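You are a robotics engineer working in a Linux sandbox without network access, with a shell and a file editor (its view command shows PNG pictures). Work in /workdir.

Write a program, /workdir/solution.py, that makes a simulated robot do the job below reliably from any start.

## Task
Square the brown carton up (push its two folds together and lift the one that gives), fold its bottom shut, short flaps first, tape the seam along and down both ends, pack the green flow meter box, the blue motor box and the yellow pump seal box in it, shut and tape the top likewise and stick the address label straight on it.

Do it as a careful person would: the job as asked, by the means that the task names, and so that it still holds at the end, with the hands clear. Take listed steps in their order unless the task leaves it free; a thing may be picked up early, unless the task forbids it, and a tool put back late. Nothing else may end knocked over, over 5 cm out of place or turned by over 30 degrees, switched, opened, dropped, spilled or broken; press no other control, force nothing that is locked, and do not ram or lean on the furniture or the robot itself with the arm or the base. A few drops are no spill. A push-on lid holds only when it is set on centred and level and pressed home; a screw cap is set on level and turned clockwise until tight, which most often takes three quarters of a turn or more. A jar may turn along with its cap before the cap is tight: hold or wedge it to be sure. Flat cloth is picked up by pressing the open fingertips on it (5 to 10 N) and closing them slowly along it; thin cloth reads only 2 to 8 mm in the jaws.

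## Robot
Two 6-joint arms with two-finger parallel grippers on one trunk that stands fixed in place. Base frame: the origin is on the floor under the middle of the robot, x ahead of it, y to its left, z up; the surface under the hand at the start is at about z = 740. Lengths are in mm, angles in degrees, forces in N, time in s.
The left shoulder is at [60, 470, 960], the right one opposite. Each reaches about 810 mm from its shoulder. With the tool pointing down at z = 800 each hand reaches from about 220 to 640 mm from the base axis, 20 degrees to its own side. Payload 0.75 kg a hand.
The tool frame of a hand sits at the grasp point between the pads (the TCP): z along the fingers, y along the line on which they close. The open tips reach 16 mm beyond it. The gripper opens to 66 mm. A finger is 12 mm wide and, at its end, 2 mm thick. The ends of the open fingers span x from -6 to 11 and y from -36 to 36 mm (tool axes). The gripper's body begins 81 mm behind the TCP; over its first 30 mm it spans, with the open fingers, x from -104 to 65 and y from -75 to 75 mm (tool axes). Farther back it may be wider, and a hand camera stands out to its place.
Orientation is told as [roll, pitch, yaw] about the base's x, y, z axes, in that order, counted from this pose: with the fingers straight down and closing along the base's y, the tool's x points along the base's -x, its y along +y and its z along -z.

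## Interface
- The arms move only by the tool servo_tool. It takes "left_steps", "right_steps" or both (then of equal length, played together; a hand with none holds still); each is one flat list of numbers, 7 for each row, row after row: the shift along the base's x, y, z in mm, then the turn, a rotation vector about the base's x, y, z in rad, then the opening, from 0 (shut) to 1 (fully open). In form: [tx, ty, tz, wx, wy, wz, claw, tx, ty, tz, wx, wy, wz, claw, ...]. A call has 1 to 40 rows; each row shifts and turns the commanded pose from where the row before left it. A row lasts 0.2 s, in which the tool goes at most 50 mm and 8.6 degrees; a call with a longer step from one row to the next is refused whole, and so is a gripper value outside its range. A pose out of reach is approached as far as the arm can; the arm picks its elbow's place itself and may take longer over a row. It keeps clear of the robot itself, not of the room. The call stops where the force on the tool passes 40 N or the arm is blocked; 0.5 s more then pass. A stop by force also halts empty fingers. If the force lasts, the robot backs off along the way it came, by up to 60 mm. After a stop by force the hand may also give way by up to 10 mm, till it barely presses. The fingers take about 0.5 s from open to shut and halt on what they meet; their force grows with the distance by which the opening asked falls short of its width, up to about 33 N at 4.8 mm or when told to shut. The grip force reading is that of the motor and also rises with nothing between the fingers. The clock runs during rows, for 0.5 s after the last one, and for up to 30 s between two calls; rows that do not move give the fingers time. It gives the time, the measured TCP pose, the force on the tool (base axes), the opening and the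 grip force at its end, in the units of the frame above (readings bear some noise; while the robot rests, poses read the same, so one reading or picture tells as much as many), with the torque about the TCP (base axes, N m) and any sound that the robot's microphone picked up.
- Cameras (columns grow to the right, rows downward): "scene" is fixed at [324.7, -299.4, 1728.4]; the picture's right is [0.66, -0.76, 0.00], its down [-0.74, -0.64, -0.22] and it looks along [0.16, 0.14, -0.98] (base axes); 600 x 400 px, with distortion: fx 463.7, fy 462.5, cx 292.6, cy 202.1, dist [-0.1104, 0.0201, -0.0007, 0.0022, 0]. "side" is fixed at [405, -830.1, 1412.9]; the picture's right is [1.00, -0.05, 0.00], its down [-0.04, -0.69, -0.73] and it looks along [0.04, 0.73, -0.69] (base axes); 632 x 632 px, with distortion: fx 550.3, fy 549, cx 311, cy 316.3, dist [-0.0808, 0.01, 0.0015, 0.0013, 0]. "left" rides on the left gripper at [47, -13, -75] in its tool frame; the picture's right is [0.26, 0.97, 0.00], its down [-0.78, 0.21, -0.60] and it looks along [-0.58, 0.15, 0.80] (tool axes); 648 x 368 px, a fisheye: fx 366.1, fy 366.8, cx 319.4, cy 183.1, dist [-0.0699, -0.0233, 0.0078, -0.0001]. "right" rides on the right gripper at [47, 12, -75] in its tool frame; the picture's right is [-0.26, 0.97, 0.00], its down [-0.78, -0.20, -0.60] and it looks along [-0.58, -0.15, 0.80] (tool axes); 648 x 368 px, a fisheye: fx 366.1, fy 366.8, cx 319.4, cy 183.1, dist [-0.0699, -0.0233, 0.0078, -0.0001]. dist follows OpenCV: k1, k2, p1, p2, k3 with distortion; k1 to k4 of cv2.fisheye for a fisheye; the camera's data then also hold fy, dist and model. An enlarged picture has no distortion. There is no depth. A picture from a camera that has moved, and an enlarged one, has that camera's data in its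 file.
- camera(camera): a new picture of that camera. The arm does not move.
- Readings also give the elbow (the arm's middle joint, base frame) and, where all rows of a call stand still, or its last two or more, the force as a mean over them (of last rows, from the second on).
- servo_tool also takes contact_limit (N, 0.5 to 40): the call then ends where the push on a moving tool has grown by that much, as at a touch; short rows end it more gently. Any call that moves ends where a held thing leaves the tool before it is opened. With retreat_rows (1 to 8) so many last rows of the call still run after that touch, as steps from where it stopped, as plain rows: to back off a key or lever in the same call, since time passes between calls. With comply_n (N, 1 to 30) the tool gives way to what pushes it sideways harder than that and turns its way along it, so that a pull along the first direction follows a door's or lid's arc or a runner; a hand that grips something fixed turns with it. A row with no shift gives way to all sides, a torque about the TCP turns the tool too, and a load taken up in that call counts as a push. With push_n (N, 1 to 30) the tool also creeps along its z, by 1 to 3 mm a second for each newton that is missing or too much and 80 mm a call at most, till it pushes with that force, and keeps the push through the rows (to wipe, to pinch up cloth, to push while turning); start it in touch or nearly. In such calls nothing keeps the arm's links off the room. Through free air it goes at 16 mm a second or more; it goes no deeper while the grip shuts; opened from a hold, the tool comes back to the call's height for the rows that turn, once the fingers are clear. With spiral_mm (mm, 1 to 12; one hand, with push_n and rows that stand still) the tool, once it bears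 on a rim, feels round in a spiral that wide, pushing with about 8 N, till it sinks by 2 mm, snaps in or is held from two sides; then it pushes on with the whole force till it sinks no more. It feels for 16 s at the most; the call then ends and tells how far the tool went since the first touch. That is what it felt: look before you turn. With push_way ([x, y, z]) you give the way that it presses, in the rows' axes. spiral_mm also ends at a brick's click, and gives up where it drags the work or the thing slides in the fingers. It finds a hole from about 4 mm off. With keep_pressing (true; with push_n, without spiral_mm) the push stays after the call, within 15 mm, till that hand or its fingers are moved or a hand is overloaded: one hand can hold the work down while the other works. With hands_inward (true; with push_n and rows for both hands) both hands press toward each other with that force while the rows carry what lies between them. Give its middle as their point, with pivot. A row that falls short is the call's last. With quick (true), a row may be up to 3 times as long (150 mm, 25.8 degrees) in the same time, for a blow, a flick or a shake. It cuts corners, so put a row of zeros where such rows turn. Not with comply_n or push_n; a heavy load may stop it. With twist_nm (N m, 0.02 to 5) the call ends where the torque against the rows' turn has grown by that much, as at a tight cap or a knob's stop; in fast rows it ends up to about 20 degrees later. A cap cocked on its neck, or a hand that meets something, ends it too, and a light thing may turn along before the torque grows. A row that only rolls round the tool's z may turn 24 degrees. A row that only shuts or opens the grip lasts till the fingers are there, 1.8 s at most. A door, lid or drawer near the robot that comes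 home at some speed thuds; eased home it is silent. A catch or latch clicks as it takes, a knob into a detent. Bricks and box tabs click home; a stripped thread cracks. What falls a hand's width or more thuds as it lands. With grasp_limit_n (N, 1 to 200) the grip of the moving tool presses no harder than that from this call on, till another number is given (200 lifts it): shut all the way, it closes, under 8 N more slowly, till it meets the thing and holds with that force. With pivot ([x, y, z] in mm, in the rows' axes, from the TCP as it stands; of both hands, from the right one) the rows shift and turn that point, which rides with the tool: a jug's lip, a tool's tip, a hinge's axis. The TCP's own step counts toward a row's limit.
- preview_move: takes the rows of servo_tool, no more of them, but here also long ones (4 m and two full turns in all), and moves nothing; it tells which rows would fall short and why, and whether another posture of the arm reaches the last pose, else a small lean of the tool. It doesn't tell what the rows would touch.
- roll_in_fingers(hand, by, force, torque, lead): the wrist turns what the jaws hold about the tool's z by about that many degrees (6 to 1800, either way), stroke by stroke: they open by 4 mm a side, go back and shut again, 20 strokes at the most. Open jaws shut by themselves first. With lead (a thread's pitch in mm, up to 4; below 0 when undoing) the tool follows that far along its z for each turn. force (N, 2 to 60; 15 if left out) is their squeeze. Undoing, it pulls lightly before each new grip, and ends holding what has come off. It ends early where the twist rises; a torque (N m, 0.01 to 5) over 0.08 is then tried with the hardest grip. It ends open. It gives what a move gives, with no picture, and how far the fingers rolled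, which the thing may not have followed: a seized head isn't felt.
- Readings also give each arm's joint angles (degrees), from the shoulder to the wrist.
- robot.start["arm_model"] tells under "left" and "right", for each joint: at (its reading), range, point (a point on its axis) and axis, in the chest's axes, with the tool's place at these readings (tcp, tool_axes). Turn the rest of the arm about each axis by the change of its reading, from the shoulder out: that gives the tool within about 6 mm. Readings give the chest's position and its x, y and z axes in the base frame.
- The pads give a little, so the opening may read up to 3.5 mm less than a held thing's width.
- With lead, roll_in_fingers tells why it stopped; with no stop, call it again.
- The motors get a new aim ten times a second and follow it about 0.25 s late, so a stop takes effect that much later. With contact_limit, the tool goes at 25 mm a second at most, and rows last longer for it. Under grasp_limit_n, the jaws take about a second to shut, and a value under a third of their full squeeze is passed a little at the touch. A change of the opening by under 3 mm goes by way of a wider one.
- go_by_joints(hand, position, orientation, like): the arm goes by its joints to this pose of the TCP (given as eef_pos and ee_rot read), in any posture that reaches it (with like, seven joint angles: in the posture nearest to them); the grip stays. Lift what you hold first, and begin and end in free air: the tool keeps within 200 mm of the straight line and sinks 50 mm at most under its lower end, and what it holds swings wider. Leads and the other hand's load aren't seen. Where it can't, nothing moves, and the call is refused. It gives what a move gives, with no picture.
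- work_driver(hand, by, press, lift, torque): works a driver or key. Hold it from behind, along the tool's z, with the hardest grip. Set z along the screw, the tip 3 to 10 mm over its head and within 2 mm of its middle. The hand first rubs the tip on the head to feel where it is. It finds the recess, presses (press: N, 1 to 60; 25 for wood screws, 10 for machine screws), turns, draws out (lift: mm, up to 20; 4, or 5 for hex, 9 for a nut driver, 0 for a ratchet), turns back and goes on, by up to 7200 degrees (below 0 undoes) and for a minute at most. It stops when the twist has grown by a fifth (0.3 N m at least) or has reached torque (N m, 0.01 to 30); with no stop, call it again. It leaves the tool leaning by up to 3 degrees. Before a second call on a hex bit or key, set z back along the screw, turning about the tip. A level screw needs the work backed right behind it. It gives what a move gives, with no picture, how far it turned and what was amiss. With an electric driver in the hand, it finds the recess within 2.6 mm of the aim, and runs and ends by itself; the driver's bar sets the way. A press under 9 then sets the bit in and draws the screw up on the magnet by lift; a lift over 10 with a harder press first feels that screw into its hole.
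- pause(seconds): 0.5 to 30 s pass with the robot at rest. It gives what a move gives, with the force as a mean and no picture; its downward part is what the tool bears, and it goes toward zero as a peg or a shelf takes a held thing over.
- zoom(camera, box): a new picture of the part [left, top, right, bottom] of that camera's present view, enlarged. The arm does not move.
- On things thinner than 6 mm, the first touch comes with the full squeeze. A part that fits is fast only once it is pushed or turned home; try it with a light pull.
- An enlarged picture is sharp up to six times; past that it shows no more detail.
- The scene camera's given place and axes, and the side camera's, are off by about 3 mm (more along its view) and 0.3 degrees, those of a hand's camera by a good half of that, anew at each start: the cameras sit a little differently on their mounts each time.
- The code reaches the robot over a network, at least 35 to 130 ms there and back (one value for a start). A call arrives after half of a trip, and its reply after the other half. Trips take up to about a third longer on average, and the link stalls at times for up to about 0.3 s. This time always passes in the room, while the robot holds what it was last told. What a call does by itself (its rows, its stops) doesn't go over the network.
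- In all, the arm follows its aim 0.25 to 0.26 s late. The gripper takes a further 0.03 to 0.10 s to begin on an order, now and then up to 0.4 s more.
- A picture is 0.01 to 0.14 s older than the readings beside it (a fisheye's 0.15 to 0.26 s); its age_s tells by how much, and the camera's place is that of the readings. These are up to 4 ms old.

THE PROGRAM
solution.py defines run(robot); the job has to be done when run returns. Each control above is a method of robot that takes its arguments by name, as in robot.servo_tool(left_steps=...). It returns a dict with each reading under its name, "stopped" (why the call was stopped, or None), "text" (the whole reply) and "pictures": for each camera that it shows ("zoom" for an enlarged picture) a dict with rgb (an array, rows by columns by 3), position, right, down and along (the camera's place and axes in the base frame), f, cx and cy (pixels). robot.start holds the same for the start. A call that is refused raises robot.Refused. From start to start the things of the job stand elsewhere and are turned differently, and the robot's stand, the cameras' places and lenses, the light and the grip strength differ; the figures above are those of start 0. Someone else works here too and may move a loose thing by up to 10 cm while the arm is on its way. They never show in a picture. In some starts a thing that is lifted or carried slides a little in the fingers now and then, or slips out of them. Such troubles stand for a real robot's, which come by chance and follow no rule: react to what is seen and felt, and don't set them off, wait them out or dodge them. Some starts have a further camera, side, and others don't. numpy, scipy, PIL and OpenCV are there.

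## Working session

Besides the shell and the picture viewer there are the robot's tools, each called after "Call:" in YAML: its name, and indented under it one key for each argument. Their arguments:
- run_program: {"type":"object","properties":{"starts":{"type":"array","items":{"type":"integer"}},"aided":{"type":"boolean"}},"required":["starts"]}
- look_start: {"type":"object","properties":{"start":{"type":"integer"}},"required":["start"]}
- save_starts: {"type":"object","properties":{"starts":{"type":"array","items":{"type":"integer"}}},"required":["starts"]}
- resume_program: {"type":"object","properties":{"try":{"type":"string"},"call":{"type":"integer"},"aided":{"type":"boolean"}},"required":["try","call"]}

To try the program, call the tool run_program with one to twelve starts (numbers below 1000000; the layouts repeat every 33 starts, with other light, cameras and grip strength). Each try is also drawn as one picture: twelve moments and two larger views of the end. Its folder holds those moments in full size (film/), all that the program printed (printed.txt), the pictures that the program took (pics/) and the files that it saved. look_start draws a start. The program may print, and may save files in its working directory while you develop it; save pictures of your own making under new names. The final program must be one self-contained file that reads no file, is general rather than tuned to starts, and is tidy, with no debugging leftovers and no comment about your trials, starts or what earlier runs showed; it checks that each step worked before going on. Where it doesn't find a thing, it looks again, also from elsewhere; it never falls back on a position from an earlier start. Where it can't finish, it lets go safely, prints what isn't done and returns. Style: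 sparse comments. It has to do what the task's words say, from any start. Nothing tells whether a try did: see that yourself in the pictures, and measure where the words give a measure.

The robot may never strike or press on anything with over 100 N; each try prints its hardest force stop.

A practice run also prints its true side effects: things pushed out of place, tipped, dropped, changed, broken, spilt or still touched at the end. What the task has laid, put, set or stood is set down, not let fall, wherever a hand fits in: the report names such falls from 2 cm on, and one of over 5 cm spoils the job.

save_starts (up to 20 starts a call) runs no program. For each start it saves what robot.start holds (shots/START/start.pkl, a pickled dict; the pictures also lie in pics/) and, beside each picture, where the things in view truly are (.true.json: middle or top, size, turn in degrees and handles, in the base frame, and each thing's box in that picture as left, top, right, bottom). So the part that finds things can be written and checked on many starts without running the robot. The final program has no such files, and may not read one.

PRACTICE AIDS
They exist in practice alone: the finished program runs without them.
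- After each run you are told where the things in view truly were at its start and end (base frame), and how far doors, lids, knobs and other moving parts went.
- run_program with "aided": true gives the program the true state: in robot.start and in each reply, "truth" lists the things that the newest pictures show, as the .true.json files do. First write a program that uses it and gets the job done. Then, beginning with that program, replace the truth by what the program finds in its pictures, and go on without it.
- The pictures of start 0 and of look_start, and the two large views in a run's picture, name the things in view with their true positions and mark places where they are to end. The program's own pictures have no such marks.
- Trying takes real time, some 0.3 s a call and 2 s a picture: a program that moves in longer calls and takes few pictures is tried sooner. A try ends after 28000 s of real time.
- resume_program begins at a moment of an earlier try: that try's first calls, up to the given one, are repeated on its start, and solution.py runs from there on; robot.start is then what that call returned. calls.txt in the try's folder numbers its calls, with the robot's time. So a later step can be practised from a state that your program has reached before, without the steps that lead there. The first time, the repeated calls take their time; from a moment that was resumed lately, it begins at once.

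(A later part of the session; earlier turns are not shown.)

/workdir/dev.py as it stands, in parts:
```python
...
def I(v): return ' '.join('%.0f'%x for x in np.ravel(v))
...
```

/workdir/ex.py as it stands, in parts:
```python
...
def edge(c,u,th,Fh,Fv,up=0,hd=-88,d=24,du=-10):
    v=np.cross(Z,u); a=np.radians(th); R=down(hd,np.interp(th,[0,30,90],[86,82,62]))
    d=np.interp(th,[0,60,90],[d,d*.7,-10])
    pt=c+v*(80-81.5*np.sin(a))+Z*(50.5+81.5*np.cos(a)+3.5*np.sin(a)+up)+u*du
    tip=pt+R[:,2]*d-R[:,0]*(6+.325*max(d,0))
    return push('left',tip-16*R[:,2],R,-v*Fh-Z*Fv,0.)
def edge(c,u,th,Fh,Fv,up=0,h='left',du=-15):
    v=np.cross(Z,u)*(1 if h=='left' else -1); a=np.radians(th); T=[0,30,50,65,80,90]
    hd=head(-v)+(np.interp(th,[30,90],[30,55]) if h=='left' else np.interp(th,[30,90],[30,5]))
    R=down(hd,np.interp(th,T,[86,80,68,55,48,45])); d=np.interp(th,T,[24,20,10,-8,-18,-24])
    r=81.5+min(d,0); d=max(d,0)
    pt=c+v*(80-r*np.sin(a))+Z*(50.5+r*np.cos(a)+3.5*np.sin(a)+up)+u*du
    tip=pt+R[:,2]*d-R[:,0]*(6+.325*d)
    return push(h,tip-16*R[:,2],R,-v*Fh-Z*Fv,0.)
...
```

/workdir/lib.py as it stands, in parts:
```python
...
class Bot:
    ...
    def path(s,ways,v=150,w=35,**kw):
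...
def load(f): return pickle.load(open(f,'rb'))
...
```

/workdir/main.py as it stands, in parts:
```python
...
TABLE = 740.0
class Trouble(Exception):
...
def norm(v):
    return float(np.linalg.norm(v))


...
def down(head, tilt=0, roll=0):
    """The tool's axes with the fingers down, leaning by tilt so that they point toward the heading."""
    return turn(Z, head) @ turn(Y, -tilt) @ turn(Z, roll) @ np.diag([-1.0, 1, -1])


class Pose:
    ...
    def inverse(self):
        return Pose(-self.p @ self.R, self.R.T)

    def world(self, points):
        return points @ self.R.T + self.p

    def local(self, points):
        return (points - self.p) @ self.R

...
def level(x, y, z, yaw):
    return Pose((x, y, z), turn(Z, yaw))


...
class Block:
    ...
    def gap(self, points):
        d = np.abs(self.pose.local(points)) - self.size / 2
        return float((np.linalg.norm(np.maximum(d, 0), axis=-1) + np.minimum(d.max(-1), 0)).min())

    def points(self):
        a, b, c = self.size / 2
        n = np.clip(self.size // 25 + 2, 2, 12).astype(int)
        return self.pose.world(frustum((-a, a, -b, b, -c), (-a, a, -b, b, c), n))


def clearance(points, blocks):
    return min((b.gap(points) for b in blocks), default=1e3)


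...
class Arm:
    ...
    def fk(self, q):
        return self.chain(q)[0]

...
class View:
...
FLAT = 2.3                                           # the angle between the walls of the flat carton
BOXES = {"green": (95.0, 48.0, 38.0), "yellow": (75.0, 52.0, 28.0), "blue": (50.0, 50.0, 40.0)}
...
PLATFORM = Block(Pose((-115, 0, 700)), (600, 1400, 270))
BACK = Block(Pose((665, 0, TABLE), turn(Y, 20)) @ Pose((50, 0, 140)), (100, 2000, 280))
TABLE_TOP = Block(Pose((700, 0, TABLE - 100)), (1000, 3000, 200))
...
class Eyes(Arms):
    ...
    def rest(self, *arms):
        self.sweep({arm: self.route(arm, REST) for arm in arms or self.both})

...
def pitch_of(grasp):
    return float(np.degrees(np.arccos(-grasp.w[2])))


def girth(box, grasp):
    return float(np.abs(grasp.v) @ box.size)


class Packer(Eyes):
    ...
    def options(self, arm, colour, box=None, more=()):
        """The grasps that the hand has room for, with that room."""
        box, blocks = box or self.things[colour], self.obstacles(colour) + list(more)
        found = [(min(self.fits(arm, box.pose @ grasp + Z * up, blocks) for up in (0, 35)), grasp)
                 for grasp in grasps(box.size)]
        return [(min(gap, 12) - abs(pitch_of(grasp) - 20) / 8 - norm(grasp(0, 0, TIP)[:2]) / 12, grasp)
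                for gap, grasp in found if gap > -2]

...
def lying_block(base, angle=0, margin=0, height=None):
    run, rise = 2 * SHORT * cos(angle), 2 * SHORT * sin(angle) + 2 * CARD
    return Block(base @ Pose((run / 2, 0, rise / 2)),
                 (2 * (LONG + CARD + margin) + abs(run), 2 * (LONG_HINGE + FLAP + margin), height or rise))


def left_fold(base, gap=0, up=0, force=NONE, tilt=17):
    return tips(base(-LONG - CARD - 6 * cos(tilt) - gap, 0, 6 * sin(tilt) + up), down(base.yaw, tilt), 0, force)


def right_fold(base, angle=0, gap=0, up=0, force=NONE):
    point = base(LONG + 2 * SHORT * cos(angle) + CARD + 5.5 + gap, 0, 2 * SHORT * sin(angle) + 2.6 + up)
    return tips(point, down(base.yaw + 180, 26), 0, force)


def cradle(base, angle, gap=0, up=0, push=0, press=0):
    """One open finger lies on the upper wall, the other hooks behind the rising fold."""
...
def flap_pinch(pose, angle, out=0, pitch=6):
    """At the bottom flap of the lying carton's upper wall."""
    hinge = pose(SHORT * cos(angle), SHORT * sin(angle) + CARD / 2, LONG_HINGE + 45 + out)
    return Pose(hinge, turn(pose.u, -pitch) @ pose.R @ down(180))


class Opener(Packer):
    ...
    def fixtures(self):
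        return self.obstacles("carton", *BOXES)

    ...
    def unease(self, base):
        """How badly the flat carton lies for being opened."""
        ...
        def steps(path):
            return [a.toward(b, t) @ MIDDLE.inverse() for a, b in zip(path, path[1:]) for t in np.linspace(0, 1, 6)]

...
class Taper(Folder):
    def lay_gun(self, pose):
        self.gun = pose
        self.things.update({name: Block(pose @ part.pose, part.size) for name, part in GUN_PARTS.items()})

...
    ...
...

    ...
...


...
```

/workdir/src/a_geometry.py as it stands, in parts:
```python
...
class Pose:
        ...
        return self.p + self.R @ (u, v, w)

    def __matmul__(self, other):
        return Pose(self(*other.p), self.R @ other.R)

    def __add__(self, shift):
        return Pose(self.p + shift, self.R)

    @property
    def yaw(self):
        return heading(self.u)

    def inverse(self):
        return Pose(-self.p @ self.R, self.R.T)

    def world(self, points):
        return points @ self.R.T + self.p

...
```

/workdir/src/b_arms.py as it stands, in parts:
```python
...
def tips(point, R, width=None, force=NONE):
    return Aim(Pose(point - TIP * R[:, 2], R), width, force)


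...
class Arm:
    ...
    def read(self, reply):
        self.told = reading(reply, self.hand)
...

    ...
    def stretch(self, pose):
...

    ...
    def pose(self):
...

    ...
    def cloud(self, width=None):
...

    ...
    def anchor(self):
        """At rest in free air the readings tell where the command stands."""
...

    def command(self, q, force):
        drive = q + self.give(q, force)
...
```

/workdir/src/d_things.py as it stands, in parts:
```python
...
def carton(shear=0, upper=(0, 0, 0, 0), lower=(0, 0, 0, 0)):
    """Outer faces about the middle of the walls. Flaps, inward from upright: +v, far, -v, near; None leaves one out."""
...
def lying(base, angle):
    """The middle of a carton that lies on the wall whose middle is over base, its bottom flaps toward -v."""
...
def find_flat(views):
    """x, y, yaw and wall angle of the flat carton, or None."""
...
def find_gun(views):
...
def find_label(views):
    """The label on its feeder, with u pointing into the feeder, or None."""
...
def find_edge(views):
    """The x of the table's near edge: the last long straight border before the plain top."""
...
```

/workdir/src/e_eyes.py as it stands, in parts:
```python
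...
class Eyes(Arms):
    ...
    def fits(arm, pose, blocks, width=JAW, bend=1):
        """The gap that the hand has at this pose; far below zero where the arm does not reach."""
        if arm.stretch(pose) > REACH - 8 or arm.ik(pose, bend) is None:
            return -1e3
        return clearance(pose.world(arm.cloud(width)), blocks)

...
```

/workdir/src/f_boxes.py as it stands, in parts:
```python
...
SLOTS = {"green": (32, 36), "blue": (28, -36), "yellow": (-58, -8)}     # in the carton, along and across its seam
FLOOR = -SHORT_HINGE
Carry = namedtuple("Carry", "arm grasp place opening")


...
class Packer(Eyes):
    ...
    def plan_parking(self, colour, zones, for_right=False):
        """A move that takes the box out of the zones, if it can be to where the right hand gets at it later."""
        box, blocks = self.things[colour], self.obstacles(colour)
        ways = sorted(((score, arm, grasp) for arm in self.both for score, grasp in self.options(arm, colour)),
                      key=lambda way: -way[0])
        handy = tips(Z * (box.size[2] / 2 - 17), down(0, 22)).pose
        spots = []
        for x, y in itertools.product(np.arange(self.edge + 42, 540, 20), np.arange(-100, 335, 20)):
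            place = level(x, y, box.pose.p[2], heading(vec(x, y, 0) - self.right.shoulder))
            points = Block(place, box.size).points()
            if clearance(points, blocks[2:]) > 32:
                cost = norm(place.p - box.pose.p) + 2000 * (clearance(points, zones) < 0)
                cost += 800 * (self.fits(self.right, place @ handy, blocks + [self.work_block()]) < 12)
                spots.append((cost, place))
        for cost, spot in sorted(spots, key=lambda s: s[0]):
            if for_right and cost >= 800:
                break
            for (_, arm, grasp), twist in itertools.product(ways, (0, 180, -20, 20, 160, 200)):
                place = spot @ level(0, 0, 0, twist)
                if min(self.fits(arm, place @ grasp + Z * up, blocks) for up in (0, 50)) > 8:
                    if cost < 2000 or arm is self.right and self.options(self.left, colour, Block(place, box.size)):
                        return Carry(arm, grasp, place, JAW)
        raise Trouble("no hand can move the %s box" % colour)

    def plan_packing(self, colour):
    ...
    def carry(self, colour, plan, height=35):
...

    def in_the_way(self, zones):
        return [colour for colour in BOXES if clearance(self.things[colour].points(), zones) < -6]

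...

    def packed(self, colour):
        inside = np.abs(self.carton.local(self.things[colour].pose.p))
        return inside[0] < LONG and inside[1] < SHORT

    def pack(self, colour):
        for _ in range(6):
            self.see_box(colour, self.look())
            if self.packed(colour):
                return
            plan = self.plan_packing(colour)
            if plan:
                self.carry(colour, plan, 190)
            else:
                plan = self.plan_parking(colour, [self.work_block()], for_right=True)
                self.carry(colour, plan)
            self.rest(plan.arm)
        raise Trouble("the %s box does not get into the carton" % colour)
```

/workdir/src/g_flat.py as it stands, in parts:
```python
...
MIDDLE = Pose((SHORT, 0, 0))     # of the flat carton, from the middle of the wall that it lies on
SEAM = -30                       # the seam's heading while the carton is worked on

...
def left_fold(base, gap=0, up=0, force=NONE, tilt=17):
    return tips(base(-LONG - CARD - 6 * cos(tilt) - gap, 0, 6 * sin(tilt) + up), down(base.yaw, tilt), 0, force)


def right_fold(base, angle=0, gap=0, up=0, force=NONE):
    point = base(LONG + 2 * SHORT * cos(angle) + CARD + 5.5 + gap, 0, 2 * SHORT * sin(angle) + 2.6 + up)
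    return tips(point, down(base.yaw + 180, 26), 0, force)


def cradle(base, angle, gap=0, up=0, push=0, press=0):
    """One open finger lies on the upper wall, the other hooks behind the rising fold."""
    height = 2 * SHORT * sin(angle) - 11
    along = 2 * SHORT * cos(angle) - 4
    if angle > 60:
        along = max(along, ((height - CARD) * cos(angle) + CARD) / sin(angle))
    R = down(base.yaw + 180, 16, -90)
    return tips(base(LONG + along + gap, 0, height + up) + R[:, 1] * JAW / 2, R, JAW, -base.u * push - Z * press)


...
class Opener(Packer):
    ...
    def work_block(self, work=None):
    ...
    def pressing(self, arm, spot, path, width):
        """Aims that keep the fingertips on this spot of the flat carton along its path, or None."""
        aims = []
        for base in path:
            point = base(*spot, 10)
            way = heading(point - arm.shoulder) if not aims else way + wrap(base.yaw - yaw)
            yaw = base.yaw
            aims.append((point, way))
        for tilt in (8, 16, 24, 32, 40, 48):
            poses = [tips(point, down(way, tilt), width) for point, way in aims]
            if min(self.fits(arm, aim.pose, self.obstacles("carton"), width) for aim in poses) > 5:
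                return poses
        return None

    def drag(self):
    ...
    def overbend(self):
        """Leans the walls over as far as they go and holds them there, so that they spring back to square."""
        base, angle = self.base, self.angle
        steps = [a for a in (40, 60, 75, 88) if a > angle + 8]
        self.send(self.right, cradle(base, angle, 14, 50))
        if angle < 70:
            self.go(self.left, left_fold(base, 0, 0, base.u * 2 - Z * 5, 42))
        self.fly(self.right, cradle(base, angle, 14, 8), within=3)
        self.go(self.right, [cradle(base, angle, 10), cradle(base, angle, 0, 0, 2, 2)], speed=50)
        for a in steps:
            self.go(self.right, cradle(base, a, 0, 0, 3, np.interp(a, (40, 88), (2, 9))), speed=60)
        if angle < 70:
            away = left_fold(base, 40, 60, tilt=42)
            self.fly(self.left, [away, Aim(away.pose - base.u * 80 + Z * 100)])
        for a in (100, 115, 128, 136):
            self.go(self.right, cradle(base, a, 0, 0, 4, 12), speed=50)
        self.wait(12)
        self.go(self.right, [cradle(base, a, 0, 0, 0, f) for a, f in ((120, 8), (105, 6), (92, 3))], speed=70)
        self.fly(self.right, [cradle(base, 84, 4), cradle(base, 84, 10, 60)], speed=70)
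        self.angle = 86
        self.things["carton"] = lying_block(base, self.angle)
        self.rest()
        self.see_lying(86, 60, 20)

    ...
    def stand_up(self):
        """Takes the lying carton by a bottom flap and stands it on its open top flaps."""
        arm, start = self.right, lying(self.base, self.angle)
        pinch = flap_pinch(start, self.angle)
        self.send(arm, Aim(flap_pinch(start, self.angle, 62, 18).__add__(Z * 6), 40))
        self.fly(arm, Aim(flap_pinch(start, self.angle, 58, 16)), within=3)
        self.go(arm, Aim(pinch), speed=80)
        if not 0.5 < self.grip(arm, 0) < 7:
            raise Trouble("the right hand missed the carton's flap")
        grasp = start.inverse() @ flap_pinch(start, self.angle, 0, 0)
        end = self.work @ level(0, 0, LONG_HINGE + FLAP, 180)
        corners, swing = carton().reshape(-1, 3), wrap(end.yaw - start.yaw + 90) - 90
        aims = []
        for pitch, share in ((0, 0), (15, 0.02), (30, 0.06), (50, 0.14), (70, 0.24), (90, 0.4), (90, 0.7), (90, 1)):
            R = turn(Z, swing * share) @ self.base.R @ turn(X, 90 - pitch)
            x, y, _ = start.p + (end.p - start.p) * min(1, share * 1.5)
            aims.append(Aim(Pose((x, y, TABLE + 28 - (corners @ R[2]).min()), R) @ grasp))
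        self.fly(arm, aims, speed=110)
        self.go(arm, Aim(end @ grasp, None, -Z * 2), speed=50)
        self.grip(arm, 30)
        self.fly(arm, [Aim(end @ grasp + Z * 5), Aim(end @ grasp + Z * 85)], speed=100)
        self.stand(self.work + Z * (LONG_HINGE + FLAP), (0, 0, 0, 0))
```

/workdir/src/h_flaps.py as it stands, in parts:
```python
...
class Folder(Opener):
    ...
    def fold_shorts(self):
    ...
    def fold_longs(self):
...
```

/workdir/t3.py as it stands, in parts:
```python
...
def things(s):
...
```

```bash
        self.fly(right, roller(far + 18, -50, 13), within=2.5)
        for step in ((far, -50, 13, -4), (far, -20, 13, -4), (far, 0, 15, -4), (far - 4, 9, 18, -3, 2),
                     (END, WHEEL, 22, -2, 4), (80, WHEEL, 26, -2, 4), (50, WHEEL, 30, -2, 4)):
            self.go(right, roller(*step), speed=35)
        self.fly(left, [over_seam(box, -45, up=25), over_seam(box, -65, 150, 40)])
        for u, lean in ((0, 30), (-50, 32), (-95, 38)):
            self.go(right, roller(u, WHEEL, lean, -2, 4), speed=35)
        self.fly(left, [over_seam(box, 40, 150, 50), over_seam(box, 40, 40, 20)])
        self.go(left, over_seam(box, 40, 40, force=9), speed=60)
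        for step in ((-END, WHEEL, 42, -2, 3), (-far - 12, WHEEL - 4, 48, -1), (-far - 12, -6, 52), (-far, -10, 52, 4),
                     (-far, -30, 52, 4), (-far, -50, 52, 4)):
            self.go(right, roller(*step), speed=35)
        self.heard = ""
        for out in range(25, 190, 20):
            self.go(right, roller(-far - out, min(-48 + out / 3, -15), 45), speed=50)
            if "snap" in self.heard:
                break
        else:
            raise Trouble("the tape does not come off the gun")
        self.fly(left, [over_seam(box, 40, 40, 25), over_seam(box, 20, 150, 60)])
        self.fly(right, [roller(-far - 70, 40, 40), roller(-far - 30, 90, 30)])
        self.stand(box, (90, 90, 90, 90))
        self.rest(left)
        self.return_gun()
        self.rest(right)

    def label_pinch(self, place, out=0, up=0, width=None, tilt=22):
        way = place.u * cos(tilt) - Z * sin(tilt)
        return tips(place(15 - LABEL[0] / 2 - out, 0, up), axes(way, Z), width)

    def stick_label(self):
        left, right = self.left, self.right
        self.see_carton()
        label = self.label
        self.send(left, self.label_pinch(label, 45, 4, 26))
        self.fly(left, self.label_pinch(label, 30, 4), within=2)
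        self.go(left, self.label_pinch(label), speed=40)
        self.grip(left, 0)
        del self.things["label"]
        self.go(left, [self.label_pinch(label, 20, 6), self.label_pinch(label, 85, 25)], speed=40)
        self.fly(left, self.label_pinch(label, 85, 90))
        place = self.carton @ Pose((0, 38, TOP))
        self.send(left, self.label_pinch(place, 0, 70, tilt=30))
        self.look(left)
        self.fly(left, self.label_pinch(place, 0, 35, tilt=30), within=2)
        self.go(left, self.label_pinch(place, 0, 6, tilt=30), speed=40)
        self.look(left)
E
cat > src/j_job.py <<'E'

# ---------------------------------------------------------------- the job

class Job(Taper):
    def __init__(self, robot):
        super().__init__(robot)
        self.held, self.shear = {}, 0.0

    def lay_label(self, pose):
        self.label = pose
        self.things["label"] = Block(pose, (*LABEL, 4))
        self.things["feeder"] = Block(pose @ Pose((33, 0, -37.5)), (120, 122, 75))

    def survey(self):
        self.things["unknown"] = Block(Pose((500, 0, TABLE + 40)), (600, 2000, 80))
        self.rest()
        middle = vec(430, -200, TABLE)

        def steepest(views):
            return [max(views, key=lambda view: -unit(middle - view.pose.p)[2])]

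        flat = self.search(lambda views: find_flat(steepest(views)), middle, "the carton")
        views = self.look()
        boxes = {colour: box for colour in BOXES for box in [find_box(steepest(views), colour)] if box}
        middle = (level(flat[0], flat[1], TABLE, flat[2]) @ MIDDLE).p
        tours = {self.left: self.outlooks(self.left, middle + Y * 100, 7), self.right: self.outlooks(self.right, middle + Y * 40, 7)}
        for stops in zip(*tours.values()):
            self.sweep({arm: self.route(arm, q) for arm, q in zip(tours, stops)})
            self.wait(0.5)
            views += [self.view(hand) for hand in HANDS]
        found = self.calibrate(views, flat, boxes)
        if not found:
            raise Trouble("the cameras' pictures do not agree")
        for view in views:
            view.pose = self.placed(view, self.mounts[view.name])
        self.rest()
        self.base, self.angle = level(*found.x[:2], TABLE, found.x[2]), FLAT
        self.see_lying(FLAT)
        self.edge = find_edge(steepest(views)) or 290.0
        self.lay_gun(self.search(find_gun, vec(440, -580, TABLE), "the tape gun"))
        self.lay_label(self.search(find_label, vec(540, 130, FEEDER_TOP), "the label"))
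        for colour in BOXES:
            self.see_box(colour, self.look())
        del self.things["unknown"]

    def pack_all(self):
        self.splay()
        for colour in SLOTS:
            self.pack(colour)
        self.see_carton()
        self.unsplay()

    def steps(self):
        return [("finding the things", self.survey), ("making room", self.line_up), ("squaring the carton", self.square_up),
                ("standing it up", self.stand_up), ("shutting the bottom", self.shut), ("taping the bottom", self.tape),
                ("turning it over", self.turn_over), ("packing", self.pack_all), ("shutting the top", self.shut),
                ("taping the top", self.tape), ("sticking the label on", self.stick_label)]


def run(robot):
    job = Job(robot)
    steps = job.steps()
    for i, (_, step) in enumerate(steps):
        try:
            step()
        except (Trouble, robot.Refused) as trouble:
            print("%s. Not done: %s." % (trouble, ", ".join(name for name, _ in steps[i:])))
            return
E
python3 - <<'E'
p='/workdir/src/d_things.py'; s=open(p).read()
s=s.replace('''def lying(base, angle):''','''def panels(pose, flaps):
    """The walls and upper flaps as blocks, thickened outward."""
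    blocks = []
    for quad in pose.world(carton(0, flaps, (None,) * 4)):
        along, up = quad[1] - quad[0], quad[3] - quad[0]
        R = axes(np.cross(along, up), up)
        blocks.append(Block(Pose(quad.mean(0) - R[:, 2] * (20 - CARD), R), (norm(along), norm(up), 40)))
    return blocks


def lying(base, angle):''')
s=s.replace('''def find_box(views, colour, near=None):''','''def find_box(views, colour, near=None, anywhere=True):''')
s=s.replace('''            return Block(level(*found.x[:2], near.pose.p[2], found.x[2]), near.size)
    for some in each_and_all(views):''','''            return Block(level(*found.x[:2], near.pose.p[2], found.x[2]), near.size)
    for some in each_and_all(views) * anywhere:''')
open(p,'w').write(s)
E
./mk; wc -l main.py
```

```text
1678 main.py
```

```bash
cd /workdir; cat > mklay.py <<'E'
from dev import *
import json
L={}
for s in range(33):
    T={}; gun=lab=flat=None; edge=[]
    for k in (s,s+33):
        if not os.path.isdir(f'shots/{k}'): continue
        for f in glob.glob(f'shots/{k}/pics/*.true.json'):
            for t in json.load(open(f))['things']: T[t['name']]=t
        P=pickle.load(open(f'shots/{k}/start.pkl','rb'))['pictures']; V=[View(n,P[n]) for n in ('scene','side')]
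        gun=gun or find_gun(V); lab=lab or find_label(V); flat=flat if flat is not None else find_flat(V)
        edge.append(find_edge([max(V,key=lambda v:v.pose.p[2])]))
    t=T.get('red tape gun'); 
    if t: gun=level(*t['centre'],t['yaw'])
    t=T.get('address label')
    if t: lab=level(*t['centre'],t['yaw']+90)
    t=T.get('brown carton')
    if t: flat=[*t['centre'][:2],t['yaw'],FLAT]
    B={n.split()[0]:Block(level(*t['centre'],t['yaw']),t['size']) for n,t in T.items() if n.endswith(' box')}
    L[s]=dict(gun=gun,label=lab,flat=flat,boxes=B,edge=edge)
    print(s,gun and I([*gun.p[:2],gun.yaw]),'|',lab and I([*lab.p[:2],lab.yaw]),'|',I(flat),edge,len(B))
pickle.dump(L,open('lay.pkl','wb'))
E
./py mklay.py
```

```text
0 480 -625 38 | 533 118 -7 | 444 -202 -72 2 [236.0, 230.0] 3
1 415 -589 13 | 553 104 -14 | 402 -171 -79 2 [236.0, 234.0] 3
2 435 -568 20 | 568 113 18 | 437 -244 -11 2 [230.0, 236.0] 3
3 451 -569 9 | 518 160 0 | 455 -151 -90 2 [236.0, 232.0] 3
4 491 -635 8 | 617 -58 4 | 456 -287 -15 2 [284.0, 284.0] 3
5 399 -616 10 | 468 110 0 | 380 -180 -90 2 [240.0, 202.0] 3
6 501 -567 10 | 568 160 0 | 480 -130 -90 2 [352.0, 288.0] 3
7 468 -440 -4 | 560 268 20 | 436 -91 -94 2 [236.0, 238.0] 3
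8 474 -638 -14 | 498 168 -15 | 509 -184 -88 2 [230.0, 236.0] 3
9 492 -636 -13 | 537 99 24 | 480 -195 -57 2 [238.0, 234.0] 3
10 437 -561 -1 | 544 183 -15 | 490 -147 -118 2 [236.0, 234.0] 3
11 465 -555 -8 | 561 178 -25 | 390 -139 -92 2 [236.0, 236.0] 3
12 464 -444 23 | 594 225 17 | 420 -49 -69 2 [232.0, 240.0] 3
13 500 -510 17 | 599 174 12 | 440 -105 -63 2 [280.0, 286.0] 3
14 484 -568 -9 | 603 -30 -4 | 412 -243 -103 2 [234.0, 242.0] 3
15 458 -537 20 | 615 117 -25 | 363 -131 -57 2 [238.0, 238.0] 3
16 464 -561 12 | 596 201 -22 | 501 -217 -101 2 [286.0, 284.0] 3
17 495 -592 4 | 493 206 -34 | 573 -229 -138 4 [282.0, 282.0] 3
18 414 -579 17 | 475 156 -22 | 415 -244 -11 2 [206.0, 206.0] 3
19 464 -634 4 | 538 47 2 | 383 -273 -79 2 [240.0, 238.0] 3
20 528 -487 3 | 666 225 -6 | 442 -60 -100 2 [286.0] 3
21 449 -666 10 | 518 60 0 | 430 -253 -91 2 [232.0] 3
22 None | 543 89 14 | 418 -206 -100 2 [234.0] 3
23 476 -523 13 | 525 134 -20 | 393 -111 -83 2 [238.0] 3
24 None | 468 110 0 | 380 -180 -90 2 [204.0] 3
25 442 -535 -2 | 533 171 16 | 376 -157 -77 2 [230.0] 3
26 451 -665 10 | 518 60 0 | 430 -230 -90 2 [238.0] 3
27 499 -519 10 | 568 210 0 | 480 -80 -90 2 [284.0] 3
28 None | 590 71 20 | 424 -253 -86 2 [278.0] 3
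29 449 -616 10 | 518 110 0 | 430 -178 -90 2 [210.0] 3
30 491 -654 9 | 582 107 40 | 355 -148 -71 2 [234.0] 3
31 471 -533 26 | 572 167 27 | 445 -141 -84 2 [240.0] 3
32 497 -565 11 | 568 160 0 | 493 -133 -94 2 [282.0] 3
```

```bash
cd /workdir; cat > dry.py <<'E'
from dev import *
import dev
LAY=pickle.load(open('/workdir/lay.pkl','rb'))
class Fake:
    Refused=ValueError
    def __init__(s,k): s.start=pickle.load(open(f'/workdir/shots/{k}/start.pkl','rb'))
class Dry(Job):
    verbose=False
    def setup(s,k):
        s.k=k; s.t=0; s.notes=[]; s.lay=LAY[k]; s.picks=''
    def caller(s):
        st=sys._getframe(2)
        while st.f_back and st.f_code.co_name in('move','go','glide','fly','sweep','travel','send','grip','rest','play','hop'): st=st.f_back
        return f'{st.f_code.co_name}:{st.f_lineno}'
    def play(s,tracks,**o):
        n=len(next(iter(tracks.values()))); s.t+=n*.2+.6; worst={}
        for i in range(n):
            for a,t in tracks.items():
                a.command(t[i][0],t[i][2]); a.q=t[i][0]; a.told=a.fk(a.q); a.width=a.opening=t[i][1]
            if i%2 and i<n-1: continue
            for a in tracks:
                P=a.pose.world(a.cloud()); b=s.left if a is s.right else s.right
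                G={k:x.gap(P) for k,x in {**s.things,'plat':PLATFORM,'back':BACK,'table':TABLE_TOP}.items() if k!='unknown'}
                Q=b.pose.world(b.cloud()); G['hand']=np.linalg.norm(P[:,None]-Q[None],axis=-1).min()-12
                for k,g in G.items(): worst[a.hand[0]+'-'+k]=min(g,worst.get(a.hand[0]+'-'+k,1e3))
        c=s.caller(); f=c.split(':')[0]
        bad={k:round(g) for k,g in worst.items() if g<2 and not('carton' in k and f not in('pick','take_gun','return_gun','bend_wrist','clear_space','carry','pack','line_up','shut')) and not('table' in k and g>-2.5)
             and not(f in('pick','put','release') and k[2:] in BOXES and g>-2) and not(f in('take_gun','return_gun') and k[2:]=='handle')}
        if bad: s.notes.append(f'{c} {bad}')
        if s.verbose: print(c,n,*[f'{a.hand[0]} {I(a.pose.p)} q {I(a.q)} |' for a in tracks],bad or '')
        s.heard='snap' if f=='tape' and s.carton.local(s.right.pose(*s.right.nose))[0]<-215 else ''
        return True
    def grip(s,a,w):
        super().grip(a,w); f=sys._getframe(1); n=f.f_code.co_name
        if n=='pick': s.picks+=f" {a.hand[0].upper()}{f.f_locals['colour'][0]}{pitch_of(f.f_locals['grasp']):.0f}"
        return {'pick':lambda:girth(f.f_locals['box'],f.f_locals['grasp'])-1.5,'take_gun':lambda:22,'stand_up':lambda:3}.get(n,lambda:w)()
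    def hop(s,a,q): a.q=q; a.told=a.fk(q); a.anchor()
    def wait(s,t): s.t+=t
    def look(s,*a): return []
    def search(s,finder,where,what): return {'the tape gun':getattr(s,'gun',None)}[what]
    def see_box(s,c,v): return s.things[c]
    def see_gun(s,*a): pass
    def see_carton(s,*a): pass
    def see_lying(s,*angles,arms=()):
        s.angle=18 if angles==(FLAT,18) else 87 if 86 in angles else FLAT; s.things['carton']=lying_block(s.base,s.angle)
    def survey(s):
        L=s.lay; s.rest(); s.base=level(*L['flat'][:2],TABLE,L['flat'][2]); s.see_lying(FLAT); s.edge=283; s.things.update(L['boxes'])
        s.lay_gun(L['gun'] or level(470,-620,769,10)); s.lay_label(L['label'])
    def drag(s):
        s.picks+=' drag'; super().drag()
if __name__=='__main__':
    ks=[int(a) for a in sys.argv[1:]] or range(33); Dry.verbose=bool(os.environ.get('V'))
    for k in ks:
        s=Dry(Fake(k)); s.setup(k); t0=time.time(); end='ok'
        for name,step in s.steps():
            try: step()
            except Trouble as e: end=f'{name}: {e} @ {traceback.extract_tb(e.__traceback__)[1].name}:{[f.lineno for f in traceback.extract_tb(e.__traceback__)[1:4]]}'; break
        op=getattr(s,'opening_place',s.base)
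        print(k,f'{s.t:.0f}s cpu {time.time()-t0:.0f}',I([*op.p[:2],op.yaw,s.unease(op)]),'W',I(s.work.p[:2]),s.picks,'=>',end); 
        for n in list(dict.fromkeys(s.notes))[:int(os.environ.get('N',8))]: print('     ',n)
E
N=30 ./py dry.py 5
```

```text
Traceback (most recent call last):
  File "/workdir/dry.py", line 56, in <module>
    try: step()
         ~~~~^^
  File "/workdir/main.py", line 1204, in line_up
    self.choose_places()
    ~~~~~~~~~~~~~~~~~~^^
  File "/workdir/main.py", line 1125, in choose_places
    self.opening_place = min(places, key=self.unease)
                         ~~~^^^^^^^^^^^^^^^^^^^^^^^^^
  File "/workdir/main.py", line 1112, in unease
    self.fits(self.right, flap_pinch(lying(base, 90), 90).pose, blocks, 0)]
                          ^^^^^^^^^^^^^^^^^^^^^^^^^^^^^^^^^^^^
AttributeError: 'Pose' object has no attribute 'pose'
```

```bash
cd /workdir; sed -i 's/flap_pinch(lying(base, 90), 90).pose, blocks/flap_pinch(lying(base, 90), 90), blocks/; s/flap_pinch(start, self.angle, 62, 18).__add__(Z \* 6)/flap_pinch(start, self.angle, 62, 18) + Z * 6/' src/g_flat.py; ./mk; N=30 ./py dry.py 5
```

```text
5 4s cpu 2 420 -195 -80 209 W 400 -120  => making room: no hand can move the yellow box @ line_up:[1205, 1022, 1017]
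```

```bash
cd /workdir; cat > t5.py <<'E'
from dry import *
k=int(sys.argv[1]); s=Dry(Fake(k)); s.setup(k); s.survey()
for base in (level(420,-180,740,-90),level(420,-150,740,-90)):
    blocks=s.fixtures(); names=['plat','back']+[n for n in s.things if n not in('carton',*BOXES)]
    for a,p,w in ((s.left, left_fold(base, 12).pose,0),(s.left, left_fold(base, tilt=42).pose,0),(s.right, right_fold(base, 0, 12).pose,0),(s.right, cradle(base, 16, 25).pose,66),(s.right, flap_pinch(lying(base, 90), 90),0)):
        print(a.hand,I(p.p),round(a.stretch(p)),a.ik(p),{n:round(g) for n,b in zip(names,blocks) for g in [b.gap(p.world(a.cloud(w)))] if g<30})
for c in BOXES:
  for a in s.both:
    print(c,a.hand,[(round(x),round(pitch_of(g))) for x,g in s.options(a,c)])
E
./py t5.py 5
```

```text
left 420 -49 757 585 [ 52.01  64.87  41.63  11.93  60.49 -42.7 ] {'feeder': 17}
left 420 -56 756 536 [ 47.5   57.11  67.03  53.2   34.37 -82.07] {'label': 21, 'feeder': -5}
right 420 -473 757 372 [ -14.14   30.93  115.59   36.     46.33 -132.3 ] {'roll': -2}
right 420 -432 798 362 [ -2.81  21.41 118.05  23.44  43.8  -20.3 ] {}
right 324 -180 905 299 [ 77.21  25.8  132.13 -99.64  79.66  68.13] {'plat': 23}
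left 420 -19 757 561 [ 50.12  58.08  55.46  13.4   54.01 -46.59] {'label': 11, 'feeder': -5}
left 420 -26 756 514 [ 45.23  53.32  75.22  58.82  33.42 -90.45] {'label': -1, 'feeder': -7}
right 420 -443 757 366 [  -9.57   30.27  117.05   38.34   44.17 -130.19] {'roll': 13}
right 420 -402 798 361 [  1.97  21.39 118.1   24.05  42.52 -16.16] {}
right 324 -150 905 328 [ 78.38  28.32 125.69 -97.85  79.53  64.12] {'plat': 23}
green left [(10, 6), (9, 6), (2, 6), (11, 14), (10, 14), (0, 14), (4, 22), (3, 22), (-2, 22), (0, 30), (10, 6), (9, 6), (8, 6), (11, 14), (10, 14), (9, 14), (12, 22), (11, 22), (10, 22), (11, 30), (10, 30), (9, 30), (10, 38), (9, 38), (2, 38), (9, 46), (4, 46), (-6, 46)]
green right [(9, 14), (12, 22), (11, 22), (10, 22), (11, 30), (10, 30), (9, 30), (10, 38), (9, 38), (2, 38), (9, 46), (4, 46), (-6, 46)]
yellow left []
yellow right [(10, 14), (12, 22), (11, 22), (11, 30), (10, 30), (10, 38), (9, 38), (9, 46), (5, 46)]
blue left [(10, 6), (11, 14), (12, 22), (11, 30), (10, 38), (9, 46), (10, 6), (11, 14), (12, 22), (11, 30), (10, 38), (9, 46), (10, 6), (7, 14), (10, 22), (10, 30), (5, 38), (0, 46), (8, 6), (6, 14), (4, 22)]
blue right [(0, 46)]
```

```bash
cd /workdir; python3 - <<'E'
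p='src/g_flat.py'; s=open(p).read()
s=s.replace("""    return tips(base(-LONG - CARD - 6 * cos(tilt) - gap, 0, 6 * sin(tilt) + up), down(base.yaw, tilt), 0, force)
""","""    point = base(-LONG - CARD - 6 * cos(tilt) - gap, 0, 6 * sin(tilt) + up)
    return tips(point, down(base.yaw + tilt * 0.7, tilt), 0, force)
""")
s=s.replace("tilt=42","tilt=45").replace("- Z * 5, 42))","- Z * 5, 45))")
open(p,'w').write(s)
p='src/f_boxes.py'; s=open(p).read()
old=s[s.index("    def in_the_way(self"):s.index("    def packed(self")]
new='''    def first_parking(self, zones):
        colours = [colour for colour in BOXES if clearance(self.things[colour].points(), zones) < -6]
        plans = [(colour, plan) for colour in colours for plan in [self.plan_parking(colour, zones)] if plan]
        return colours, min(plans, key=lambda p: p[1].arm is self.right, default=None)

    def clear_space(self, zones):
        for _ in range(12):
            views = self.look()
            for colour in BOXES:
                self.see_box(colour, views)
            in_the_way, move = self.first_parking(zones)
            if not in_the_way:
                return
            move = move or self.first_parking(zones + [SHARED])[1]
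            if not move:
                break
            self.carry(*move)
            self.rest(move[1].arm)
        raise Trouble("the boxes stay in the way")

'''
s=s.replace(old,new)
s=s.replace("""        raise Trouble("no hand can move the %s box" % colour)
""","""        return None
""")
s=s.replace("FLOOR = -SHORT_HINGE\n","FLOOR = -SHORT_HINGE\nSHARED = Block(Pose((400, 0, TABLE)), (400, 400, 200))                  # where both hands reach\n")
s=s.replace("""                plan = self.plan_parking(colour, [self.work_block()], for_right=True)
                self.carry(colour, plan)
""","""                plan = self.plan_parking(colour, [self.work_block()], for_right=True)
                if not plan:
                    break
                self.carry(colour, plan)
""")
open(p,'w').write(s)
E
./mk; N=30 ./py dry.py 5
```

```text
5 120s cpu 8 405 -150 -80 121 W 400 -120  Lg22 Ry22 Ly22 drag => squaring the carton: the left hand cannot reach [378. -30. 756.] @ square_up:[1275, 1249, 353]
      pick:975 {'l-green': -19}
      pick:975 {'r-yellow': -13}
      pick:975 {'l-yellow': -13}
```

```bash
cd /workdir; sed -i "s/and not(f in('pick','put','release') and k\[2:\] in BOXES and g>-2)/and not(f in('pick','put','release') and k[2:] in BOXES and (g>-2 or n==2))/" dry.py; sed -n 1249p main.py; V=1 ./py dry.py 5 | tail -12; ./py -c "
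import pickle
m=pickle.load(open('shots/5/start.pkl','rb'))['arm_model']['left']; print(m['range'])"
```

```text
            self.go(self.left, left_fold(base, 0, 0, base.u * 2 - Z * 5, 45))
pop:1226 3 l 383 -33 757 q 56 54 65 5 45 -15 | r 454 -427 757 q -6 35 106 33 51 -129 | 
pop:1230 2 l 383 -33 757 q 56 54 65 5 45 -15 | r 454 -426 771 q -6 33 106 32 53 -128 | 
pop:1230 2 l 383 -33 757 q 56 54 65 5 45 -15 | r 453 -424 785 q -6 31 106 31 54 -127 | 
pop:1230 3 l 383 -33 757 q 56 54 65 5 45 -15 | r 453 -421 801 q -5 29 106 31 56 -125 | 
pop:1230 3 l 383 -33 757 q 56 54 65 5 45 -15 | r 452 -415 817 q -4 27 106 30 58 -123 | 
pop:1230 3 l 383 -33 757 q 56 54 65 5 45 -15 | r 451 -408 832 q -3 25 106 30 59 -121 | 
pop:1235 5 l 381 -31 757 q 57 48 80 3 23 -6 | r 447 -390 860 q -1 21 106 29 62 -117 | 
pop:1235 4 l 380 -31 757 q 58 47 85 -2 15 3 | r 442 -360 888 q 3 17 106 29 64 -111 | 
pop:1237 9 l 380 -31 757 q 58 47 85 -3 14 5 | r 457 -446 804 q -9 30 104 29 59 -127 | 
pop:1239 3 r 457 -446 871 q -9 22 102 27 68 -121 | 
overbend:1247 14 r 447 -386 853 q 4 19 107 19 57 -17 | 
5 120s cpu 9 405 -150 -80 121 W 400 -120  Lg22 Ry22 Ly22 drag => squaring the carton: the left hand cannot reach [378. -30. 756.] @ square_up:[1275, 1249, 353]
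[[-175.0, 175.0], [-104.0, 70.0], [0.0, 0.0], [2.0, 178.0], [-175.0, 175.0], [-105.0, 126.0], [-175.0, 175.0]]
```

```bash
cd /workdir; python3 - <<'E'
p='src/g_flat.py'; s=open(p).read()
s=s.replace("""    point = base(-LONG - CARD - 6 * cos(tilt) - gap, 0, 6 * sin(tilt) + up)
    return tips(point, down(base.yaw + tilt * 0.7, tilt), 0, force)
""","""    return tips(base(-LONG - CARD - 6 * cos(tilt) - gap, NEARER, 6 * sin(tilt) + up), down(base.yaw, tilt), 0, force)
""")
s=s.replace("tilt=45","tilt=42").replace("- Z * 5, 45))","- Z * 5, 42))")
s=s.replace("5.5 + gap, 0, 2 * SHORT","5.5 + gap, NEARER, 2 * SHORT").replace("along + gap, 0, height","along + gap, NEARER, height")
s=s.replace("SEAM = -30 ","NEARER = -25                     # where along the folds the fingers touch\nSEAM = -30 ")
open(p,'w').write(s)
p='src/e_eyes.py'; s=open(p).read()
s=s.replace("""        if arm.stretch(pose) > REACH - 8 or arm.ik(pose, bend) is None:
            return -1e3""","""        q = arm.ik(pose, bend)
        if q is None or arm.stretch(pose) > REACH - 8 or abs(q[4]) < 16 or np.abs(q[3::2]).max() > 155:
            return -1e3""")
open(p,'w').write(s)
E
./mk; N=30 ./py dry.py 5
```

```text
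Traceback (most recent call last):
  File "/workdir/dry.py", line 56, in <module>
    try: step()
         ~~~~^^
  File "/workdir/main.py", line 1276, in square_up
    self.overbend()
    ~~~~~~~~~~~~~^^
  File "/workdir/main.py", line 1257, in overbend
    self.fly(self.left, [away, Aim(away.pose - base.u * 80 + Z * 100)])
                                   ~~~~~~~~~~^~~~~~~~~~~~~
TypeError: unsupported operand type(s) for -: 'Pose' and 'float'
```

```bash
cd /workdir; python3 - <<'E'
p='src/a_geometry.py'; s=open(p).read()
s=s.replace("""    @property
    def yaw(self):""","""    def __sub__(self, shift):
        return Pose(self.p - shift, self.R)

    @property
    def yaw(self):""")
open(p,'w').write(s)
E
./mk; N=30 ./py dry.py 5
```

```text
5 203s cpu 9 390 -150 -80 138 W 400 -120  Lg22 Ry22 Ly22 drag => shutting the bottom: the left hand has no free way to [ 438.  -25. 1071.] @ shut:[1431, 1406, 806]
      fold_shorts:1398 {'l-hand': 1, 'r-hand': 1}
      fold_shorts:1400 {'l-hand': 1, 'r-hand': 1}
      fold_shorts:1401 {'l-hand': 1, 'r-hand': 1}
```

```bash
cd /workdir; python3 - <<'E'
p='src/h_flaps.py'; s=open(p).read()
s=s.replace("""        self.rest()
        self.see_carton()
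        self.fold_shorts()
        self.see_carton()
        self.fold_longs()
        self.rest()
        self.see_carton()
""","""        for fold in (self.fold_shorts, self.fold_longs):
            self.rest()
            self.see_carton()
            fold()
        self.rest()
        self.see_carton()
""")
open(p,'w').write(s)
E
./mk; V=1 N=30 ./py dry.py 5 | tail -32 | cut -c1-170
```

```text
splay:1460 1 l 434 -65 923 q 49 41 64 29 41 -45 | r 367 -177 922 q 42 5 114 5 39 -11 | 
splay:1460 2 l 443 -50 921 q 47 39 69 36 38 -52 | r 359 -191 921 q 41 2 119 6 35 -13 | 
splay:1460 2 l 453 -32 914 q 45 38 74 46 34 -64 | r 349 -210 913 q 40 -2 127 10 28 -18 | 
splay:1460 2 l 462 -16 901 q 42 38 79 58 32 -78 | r 340 -225 900 q 38 -4 134 18 21 -27 | 
splay:1461 6 l 440 -55 980 q 48 36 63 30 45 -45 | r 362 -186 980 q 41 -2 112 5 46 -11 | 
splay:1463 22 l 318 590 1044 q -25 -18 112 0 80 0 | r 318 -590 1044 q -25 -18 112 0 80 0 | 
5 402s cpu 13 390 -150 -80 138 W 400 -120  Lg22 Ry22 Ly22 drag => packing: the green box does not get into the carton @ pack_all:[1663, 1049]
      fold_shorts:1398 {'l-hand': 1, 'r-hand': 1}
      fold_shorts:1400 {'l-hand': 1, 'r-hand': 1}
      fold_shorts:1401 {'l-hand': 1, 'r-hand': 1}
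      fold_longs:1409 {'r-hand': -8}
      fold_longs:1411 {'l-hand': -6}
      fold_longs:1411 {'l-hand': 0}
      fold_longs:1411 {'l-hand': -1}
      fold_longs:1411 {'l-hand': 1}
      fold_longs:1412 {'l-hand': -7}
      fold_longs:1415 {'l-hand': 2}
      fold_longs:1415 {'l-hand': -2}
      fold_longs:1416 {'r-hand': -3}
      fold_longs:1417 {'l-hand': -3}
      tape:1571 {'r-hand': -8}
      tape:1572 {'l-hand': -8}
      tape:1575 {'l-hand': -3}
      tape:1576 {'l-hand': -8}
      tape:1579 {'r-hand': -9}
      tape:1579 {'r-hand': -1}
      tape:1582 {'r-hand': 0}
      turn_over:1442 {'l-feeder': 1}
      turn_over:1443 {'l-feeder': 2}
      turn_over:1444 {'l-label': 1}
      splay:1457 {'l-hand': -3, 'r-hand': -3}
      splay:1458 {'l-hand': -4, 'r-hand': -4}
```

```bash
cd /workdir; python3 - <<'E'
p='dry.py'; s=open(p).read()
s=s.replace("""Q=b.pose.world(b.cloud()); G['hand']=np.linalg.norm(P[:,None]-Q[None],axis=-1).min()-12
""","""
                if norm(a.pose.p-b.pose.p)<450:
                    g,nm=hands(a,b); G['hand'+nm]=g-6
""")
s=s.replace("class Fake:","""def parts(a):
    n=[('rail',(-22,28,-76,76,-110,-78)),('cube',(28,62,-24,24,-96,-74)),('mount',(-119,-70,-27,27,-138,-92)),('arm',(-70,-22,-20,20,-138,-115)),('wrist',(-33,33,-33,33,-230,-110))]
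    o={k:Block(a.pose@Pose(np.reshape(v,(3,2)).mean(1)),np.diff(np.reshape(v,(3,2))).ravel()) for k,v in n}; w=a.opening/2
    for z in (4,-20,-44,-66):
        t=min(1,(16-z)/72)
        for sg in(1,-1): o[f'fin{z}{sg}']=Block(a.pose@Pose((0,sg*(w+1+14*t),z)),(12+44*t,2+28*t,24))
    if len(a.carried) and a.weight:
        G=a.pose@a.gunpose; o.update({k:Block(G@p.pose,p.size*(.9,.9,1)) for k,p in GUN_PARTS.items()})
    return o
def hands(a,b):
    A,B=parts(a),parts(b); PA={k:v.points() for k,v in A.items()}; PB={k:v.points() for k,v in B.items()}
    return min((min(A[i].gap(PB[j]),B[j].gap(PA[i])),f':{i[:5]}/{j[:5]}') for i in A for j in B if norm(A[i].pose.p-B[j].pose.p)<200) if any(norm(x.pose.p-y.pose.p)<200 for x in A.values() for y in B.values()) else (99,'')
class Fake:""")
s=s.replace("s.k=k; s.t=0;","s.right.gunpose=GUN_GRASP.inverse(); s.k=k; s.t=0;")
s=s.replace("if norm(a.pose.p-b.pose.p)<450:","if norm(a.pose.p-b.pose.p)<450 and os.environ.get('H'):")
s=s.replace("""    def drag(s):""","""    def put(s,a,place,*r):
        s.picks+='>'+I(place.p[:2]).replace(' ',','); super().put(a,place,*r)
    def drag(s):""")
open(p,'w').write(s)
E
H=1 N=30 ./py dry.py 5
```

```text
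5 402s cpu 16 390 -150 -80 138 W 400 -120  Lg22>325,300 Ry22>365,20 Ly22>445,260 drag => packing: the green box does not get into the carton @ pack_all:[1663, 1049]
      fold_longs:1409 {'r-hand:mount/fin4-': -11}
      fold_longs:1411 {'l-hand:fin4-/mount': -4}
      fold_longs:1411 {'l-hand:fin-4/mount': 1}
      fold_longs:1412 {'l-hand:fin-2/mount': -10, 'l-hand:fin4-/mount': -14}
      fold_longs:1415 {'l-hand:fin-6/mount': 2, 'l-hand:mount/mount': -1}
      fold_longs:1416 {'r-hand:mount/mount': -21}
      fold_longs:1417 {'l-hand:mount/mount': 1}
      tape:1571 {'r-hand:handl/mount': -2}
      tape:1572 {'l-hand:mount/handl': -12}
      tape:1575 {'l-hand:rail/roll': -13}
      tape:1576 {'l-hand:rail/roll': -14}
      tape:1579 {'r-hand:roll/rail': -2}
      turn_over:1442 {'l-feeder': 1}
      turn_over:1443 {'l-feeder': 2}
      turn_over:1444 {'l-label': 1}
      splay:1457 {'l-hand:mount/mount': -3, 'r-hand:mount/mount': -3}
      splay:1458 {'l-hand:mount/mount': -7, 'r-hand:mount/mount': -7}
```

```bash
cd /workdir; cat > t6.py <<'E'
from dry import *
s=Dry(Fake(5)); s.setup(5); box=level(400,-120,871,-30)
def H(L,R):
    o=[]
    for a,aim in ((s.left,L),(s.right,R)):
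        q=a.ik(aim.pose)
        if q is None: return (-99,'ik '+a.hand)
        a.q=q; a.told=a.fk(q); a.opening=aim.width
    return hands(s.left,s.right)
def os_(up,hd,tilt,v=-25,u=0): return tips(box(u,v,SHORT_HINGE+up),down(box.yaw+hd,tilt),66)
def ed(a,du,hd,up=0):
    R = down(box.yaw +hd, np.interp(a, (0, 45), (98, 88)))
    return tips(box(du, SHORT - FLAP * sin(a), LONG_HINGE + FLAP * cos(a) + CARD * sin(a) + up) + R @ (-15, 0, 28), R, 0)
def fa(a,du,hd,tilt,gap=0,up=0):
    n = box.v * cos(a) + Z * sin(a)
    return tips(box(du, SHORT - 62 * sin(a), LONG_HINGE + 62 * cos(a) + up) + n * (CARD + 4 + gap), down(box.yaw+hd,tilt), 0)
for hd,tilt in ((90,10),(75,10),(75,6)):
  R=os_(0,hd,tilt); P=R.pose.world(s.right.cloud(66)); print('R',hd,tilt,[round(b.gap(P)) for b in panels(box,(0,90,0,90))[5:6]])
  for du,h in ((-20,-60),(-40,-60),(-50,-60),(-40,-50)):
    print('  edge',du,h,[(round(g),n) for a,up in((0,15),(0,0),(25,0),(40,0),(22,8)) for g,n in [H(ed(a,du,h,up),R)]])
  for du,h,t in ((-25,-43,45),(-40,-43,45),(-40,-50,50)):
    print('  face',du,h,t,[(round(g),n) for a,up in((17,0),(42,0),(42,50),(42,100)) for g,n in [H(fa(a,du,h,t),os_(up,hd,tilt,-25-up/5))]],I(s.left.q))
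E
./py t6.py
```

```text
R 90 10 [-7]
  edge -20 -60 [(-4, ':fin4-/mount'), (10, ':fin-2/mount'), (9, ':fin-4/mount'), (14, ':fin-4/mount'), (1, ':fin-4/mount')]
  edge -40 -60 [(-3, ':fin41/mount'), (11, ':fin4-/mount'), (11, ':fin-4/mount'), (10, ':fin4-/fin-6'), (3, ':fin-2/mount')]
  edge -50 -60 [(5, ':fin41/mount'), (13, ':fin41/mount'), (14, ':fin-2/mount'), (10, ':fin4-/fin-6'), (6, ':fin41/mount')]
  edge -40 -50 [(-3, ':fin41/mount'), (11, ':fin4-/mount'), (12, ':fin-2/mount'), (13, ':fin4-/fin-6'), (4, ':fin-2/mount')]
  face -25 -43 45 [(17, ':fin-4/mount'), (9, ':fin-6/mount'), (-7, ':mount/mount'), (-2, ':mount/mount')] 53 29 73 24 36 -34
  face -40 -43 45 [(26, ':fin-4/mount'), (19, ':fin-6/mount'), (1, ':mount/mount'), (5, ':mount/mount')] 54 27 78 24 34 -34
  face -40 -50 50 [(29, ':fin-4/mount'), (22, ':fin-6/mount'), (9, ':mount/mount'), (14, ':mount/mount')] 51 27 81 42 34 -56
R 75 10 [-7]
  edge -20 -60 [(-2, ':fin41/mount'), (11, ':fin4-/mount'), (11, ':fin-2/mount'), (15, ':fin4-/fin-6'), (2, ':fin-2/mount')]
  edge -40 -60 [(17, ':fin41/mount'), (20, ':fin41/mount'), (17, ':fin41/mount'), (1, ':fin4-/fin-6'), (9, ':fin41/mount')]
  edge -50 -60 [(26, ':fin41/mount'), (28, ':fin41/mount'), (17, ':fin4-/fin-6'), (-1, ':fin4-/fin-6'), (18, ':fin41/mount')]
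  edge -40 -50 [(15, ':fin41/mount'), (19, ':fin41/mount'), (15, ':fin41/mount'), (3, ':fin4-/fin-6'), (7, ':fin41/mount')]
  face -25 -43 45 [(31, ':fin-4/mount'), (25, ':mount/mount'), (-2, ':mount/mount'), (9, ':mount/mount')] 53 29 73 24 36 -34
  face -40 -43 45 [(42, ':fin-4/mount'), (31, ':fin-2/fin-6'), (13, ':mount/mount'), (19, ':mount/mount')] 54 27 78 24 34 -34
  face -40 -50 50 [(43, ':fin-4/mount'), (33, ':fin4-/fin-4'), (22, ':mount/mount'), (27, ':mount/mount')] 51 27 81 42 34 -56
R 75 6 [-2]
  edge -20 -60 [(-2, ':fin41/mount'), (4, ':fin41/mount'), (5, ':fin-2/mount'), (9, ':fin-4/mount'), (-1, ':fin-2/mount')]
  edge -40 -60 [(17, ':fin41/mount'), (17, ':fin41/mount'), (14, ':fin4-/fin-6'), (-3, ':fin4-/fin-6'), (13, ':fin41/mount')]
  edge -50 -60 [(26, ':fin41/mount'), (27, ':fin41/mount'), (12, ':fin4-/fin-6'), (-4, ':fin4-/fin-6'), (16, ':fin4-/fin-6')]
  edge -40 -50 [(14, ':fin41/mount'), (16, ':fin41/mount'), (15, ':fin41/mount'), (0, ':fin4-/fin-6'), (8, ':fin41/mount')]
  face -25 -43 45 [(26, ':fin-4/mount'), (22, ':fin-4/mount'), (1, ':mount/mount'), (4, ':mount/mount')] 53 29 73 24 36 -34
  face -40 -43 45 [(39, ':fin-4/mount'), (26, ':fin-2/fin-6'), (13, ':mount/mount'), (16, ':mount/mount')] 54 27 78 24 34 -34
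  face -40 -50 50 [(40, ':fin-4/mount'), (29, ':fin4-/fin-6'), (22, ':mount/mount'), (25, ':mount/mount')] 51 27 81 42 34 -56
```

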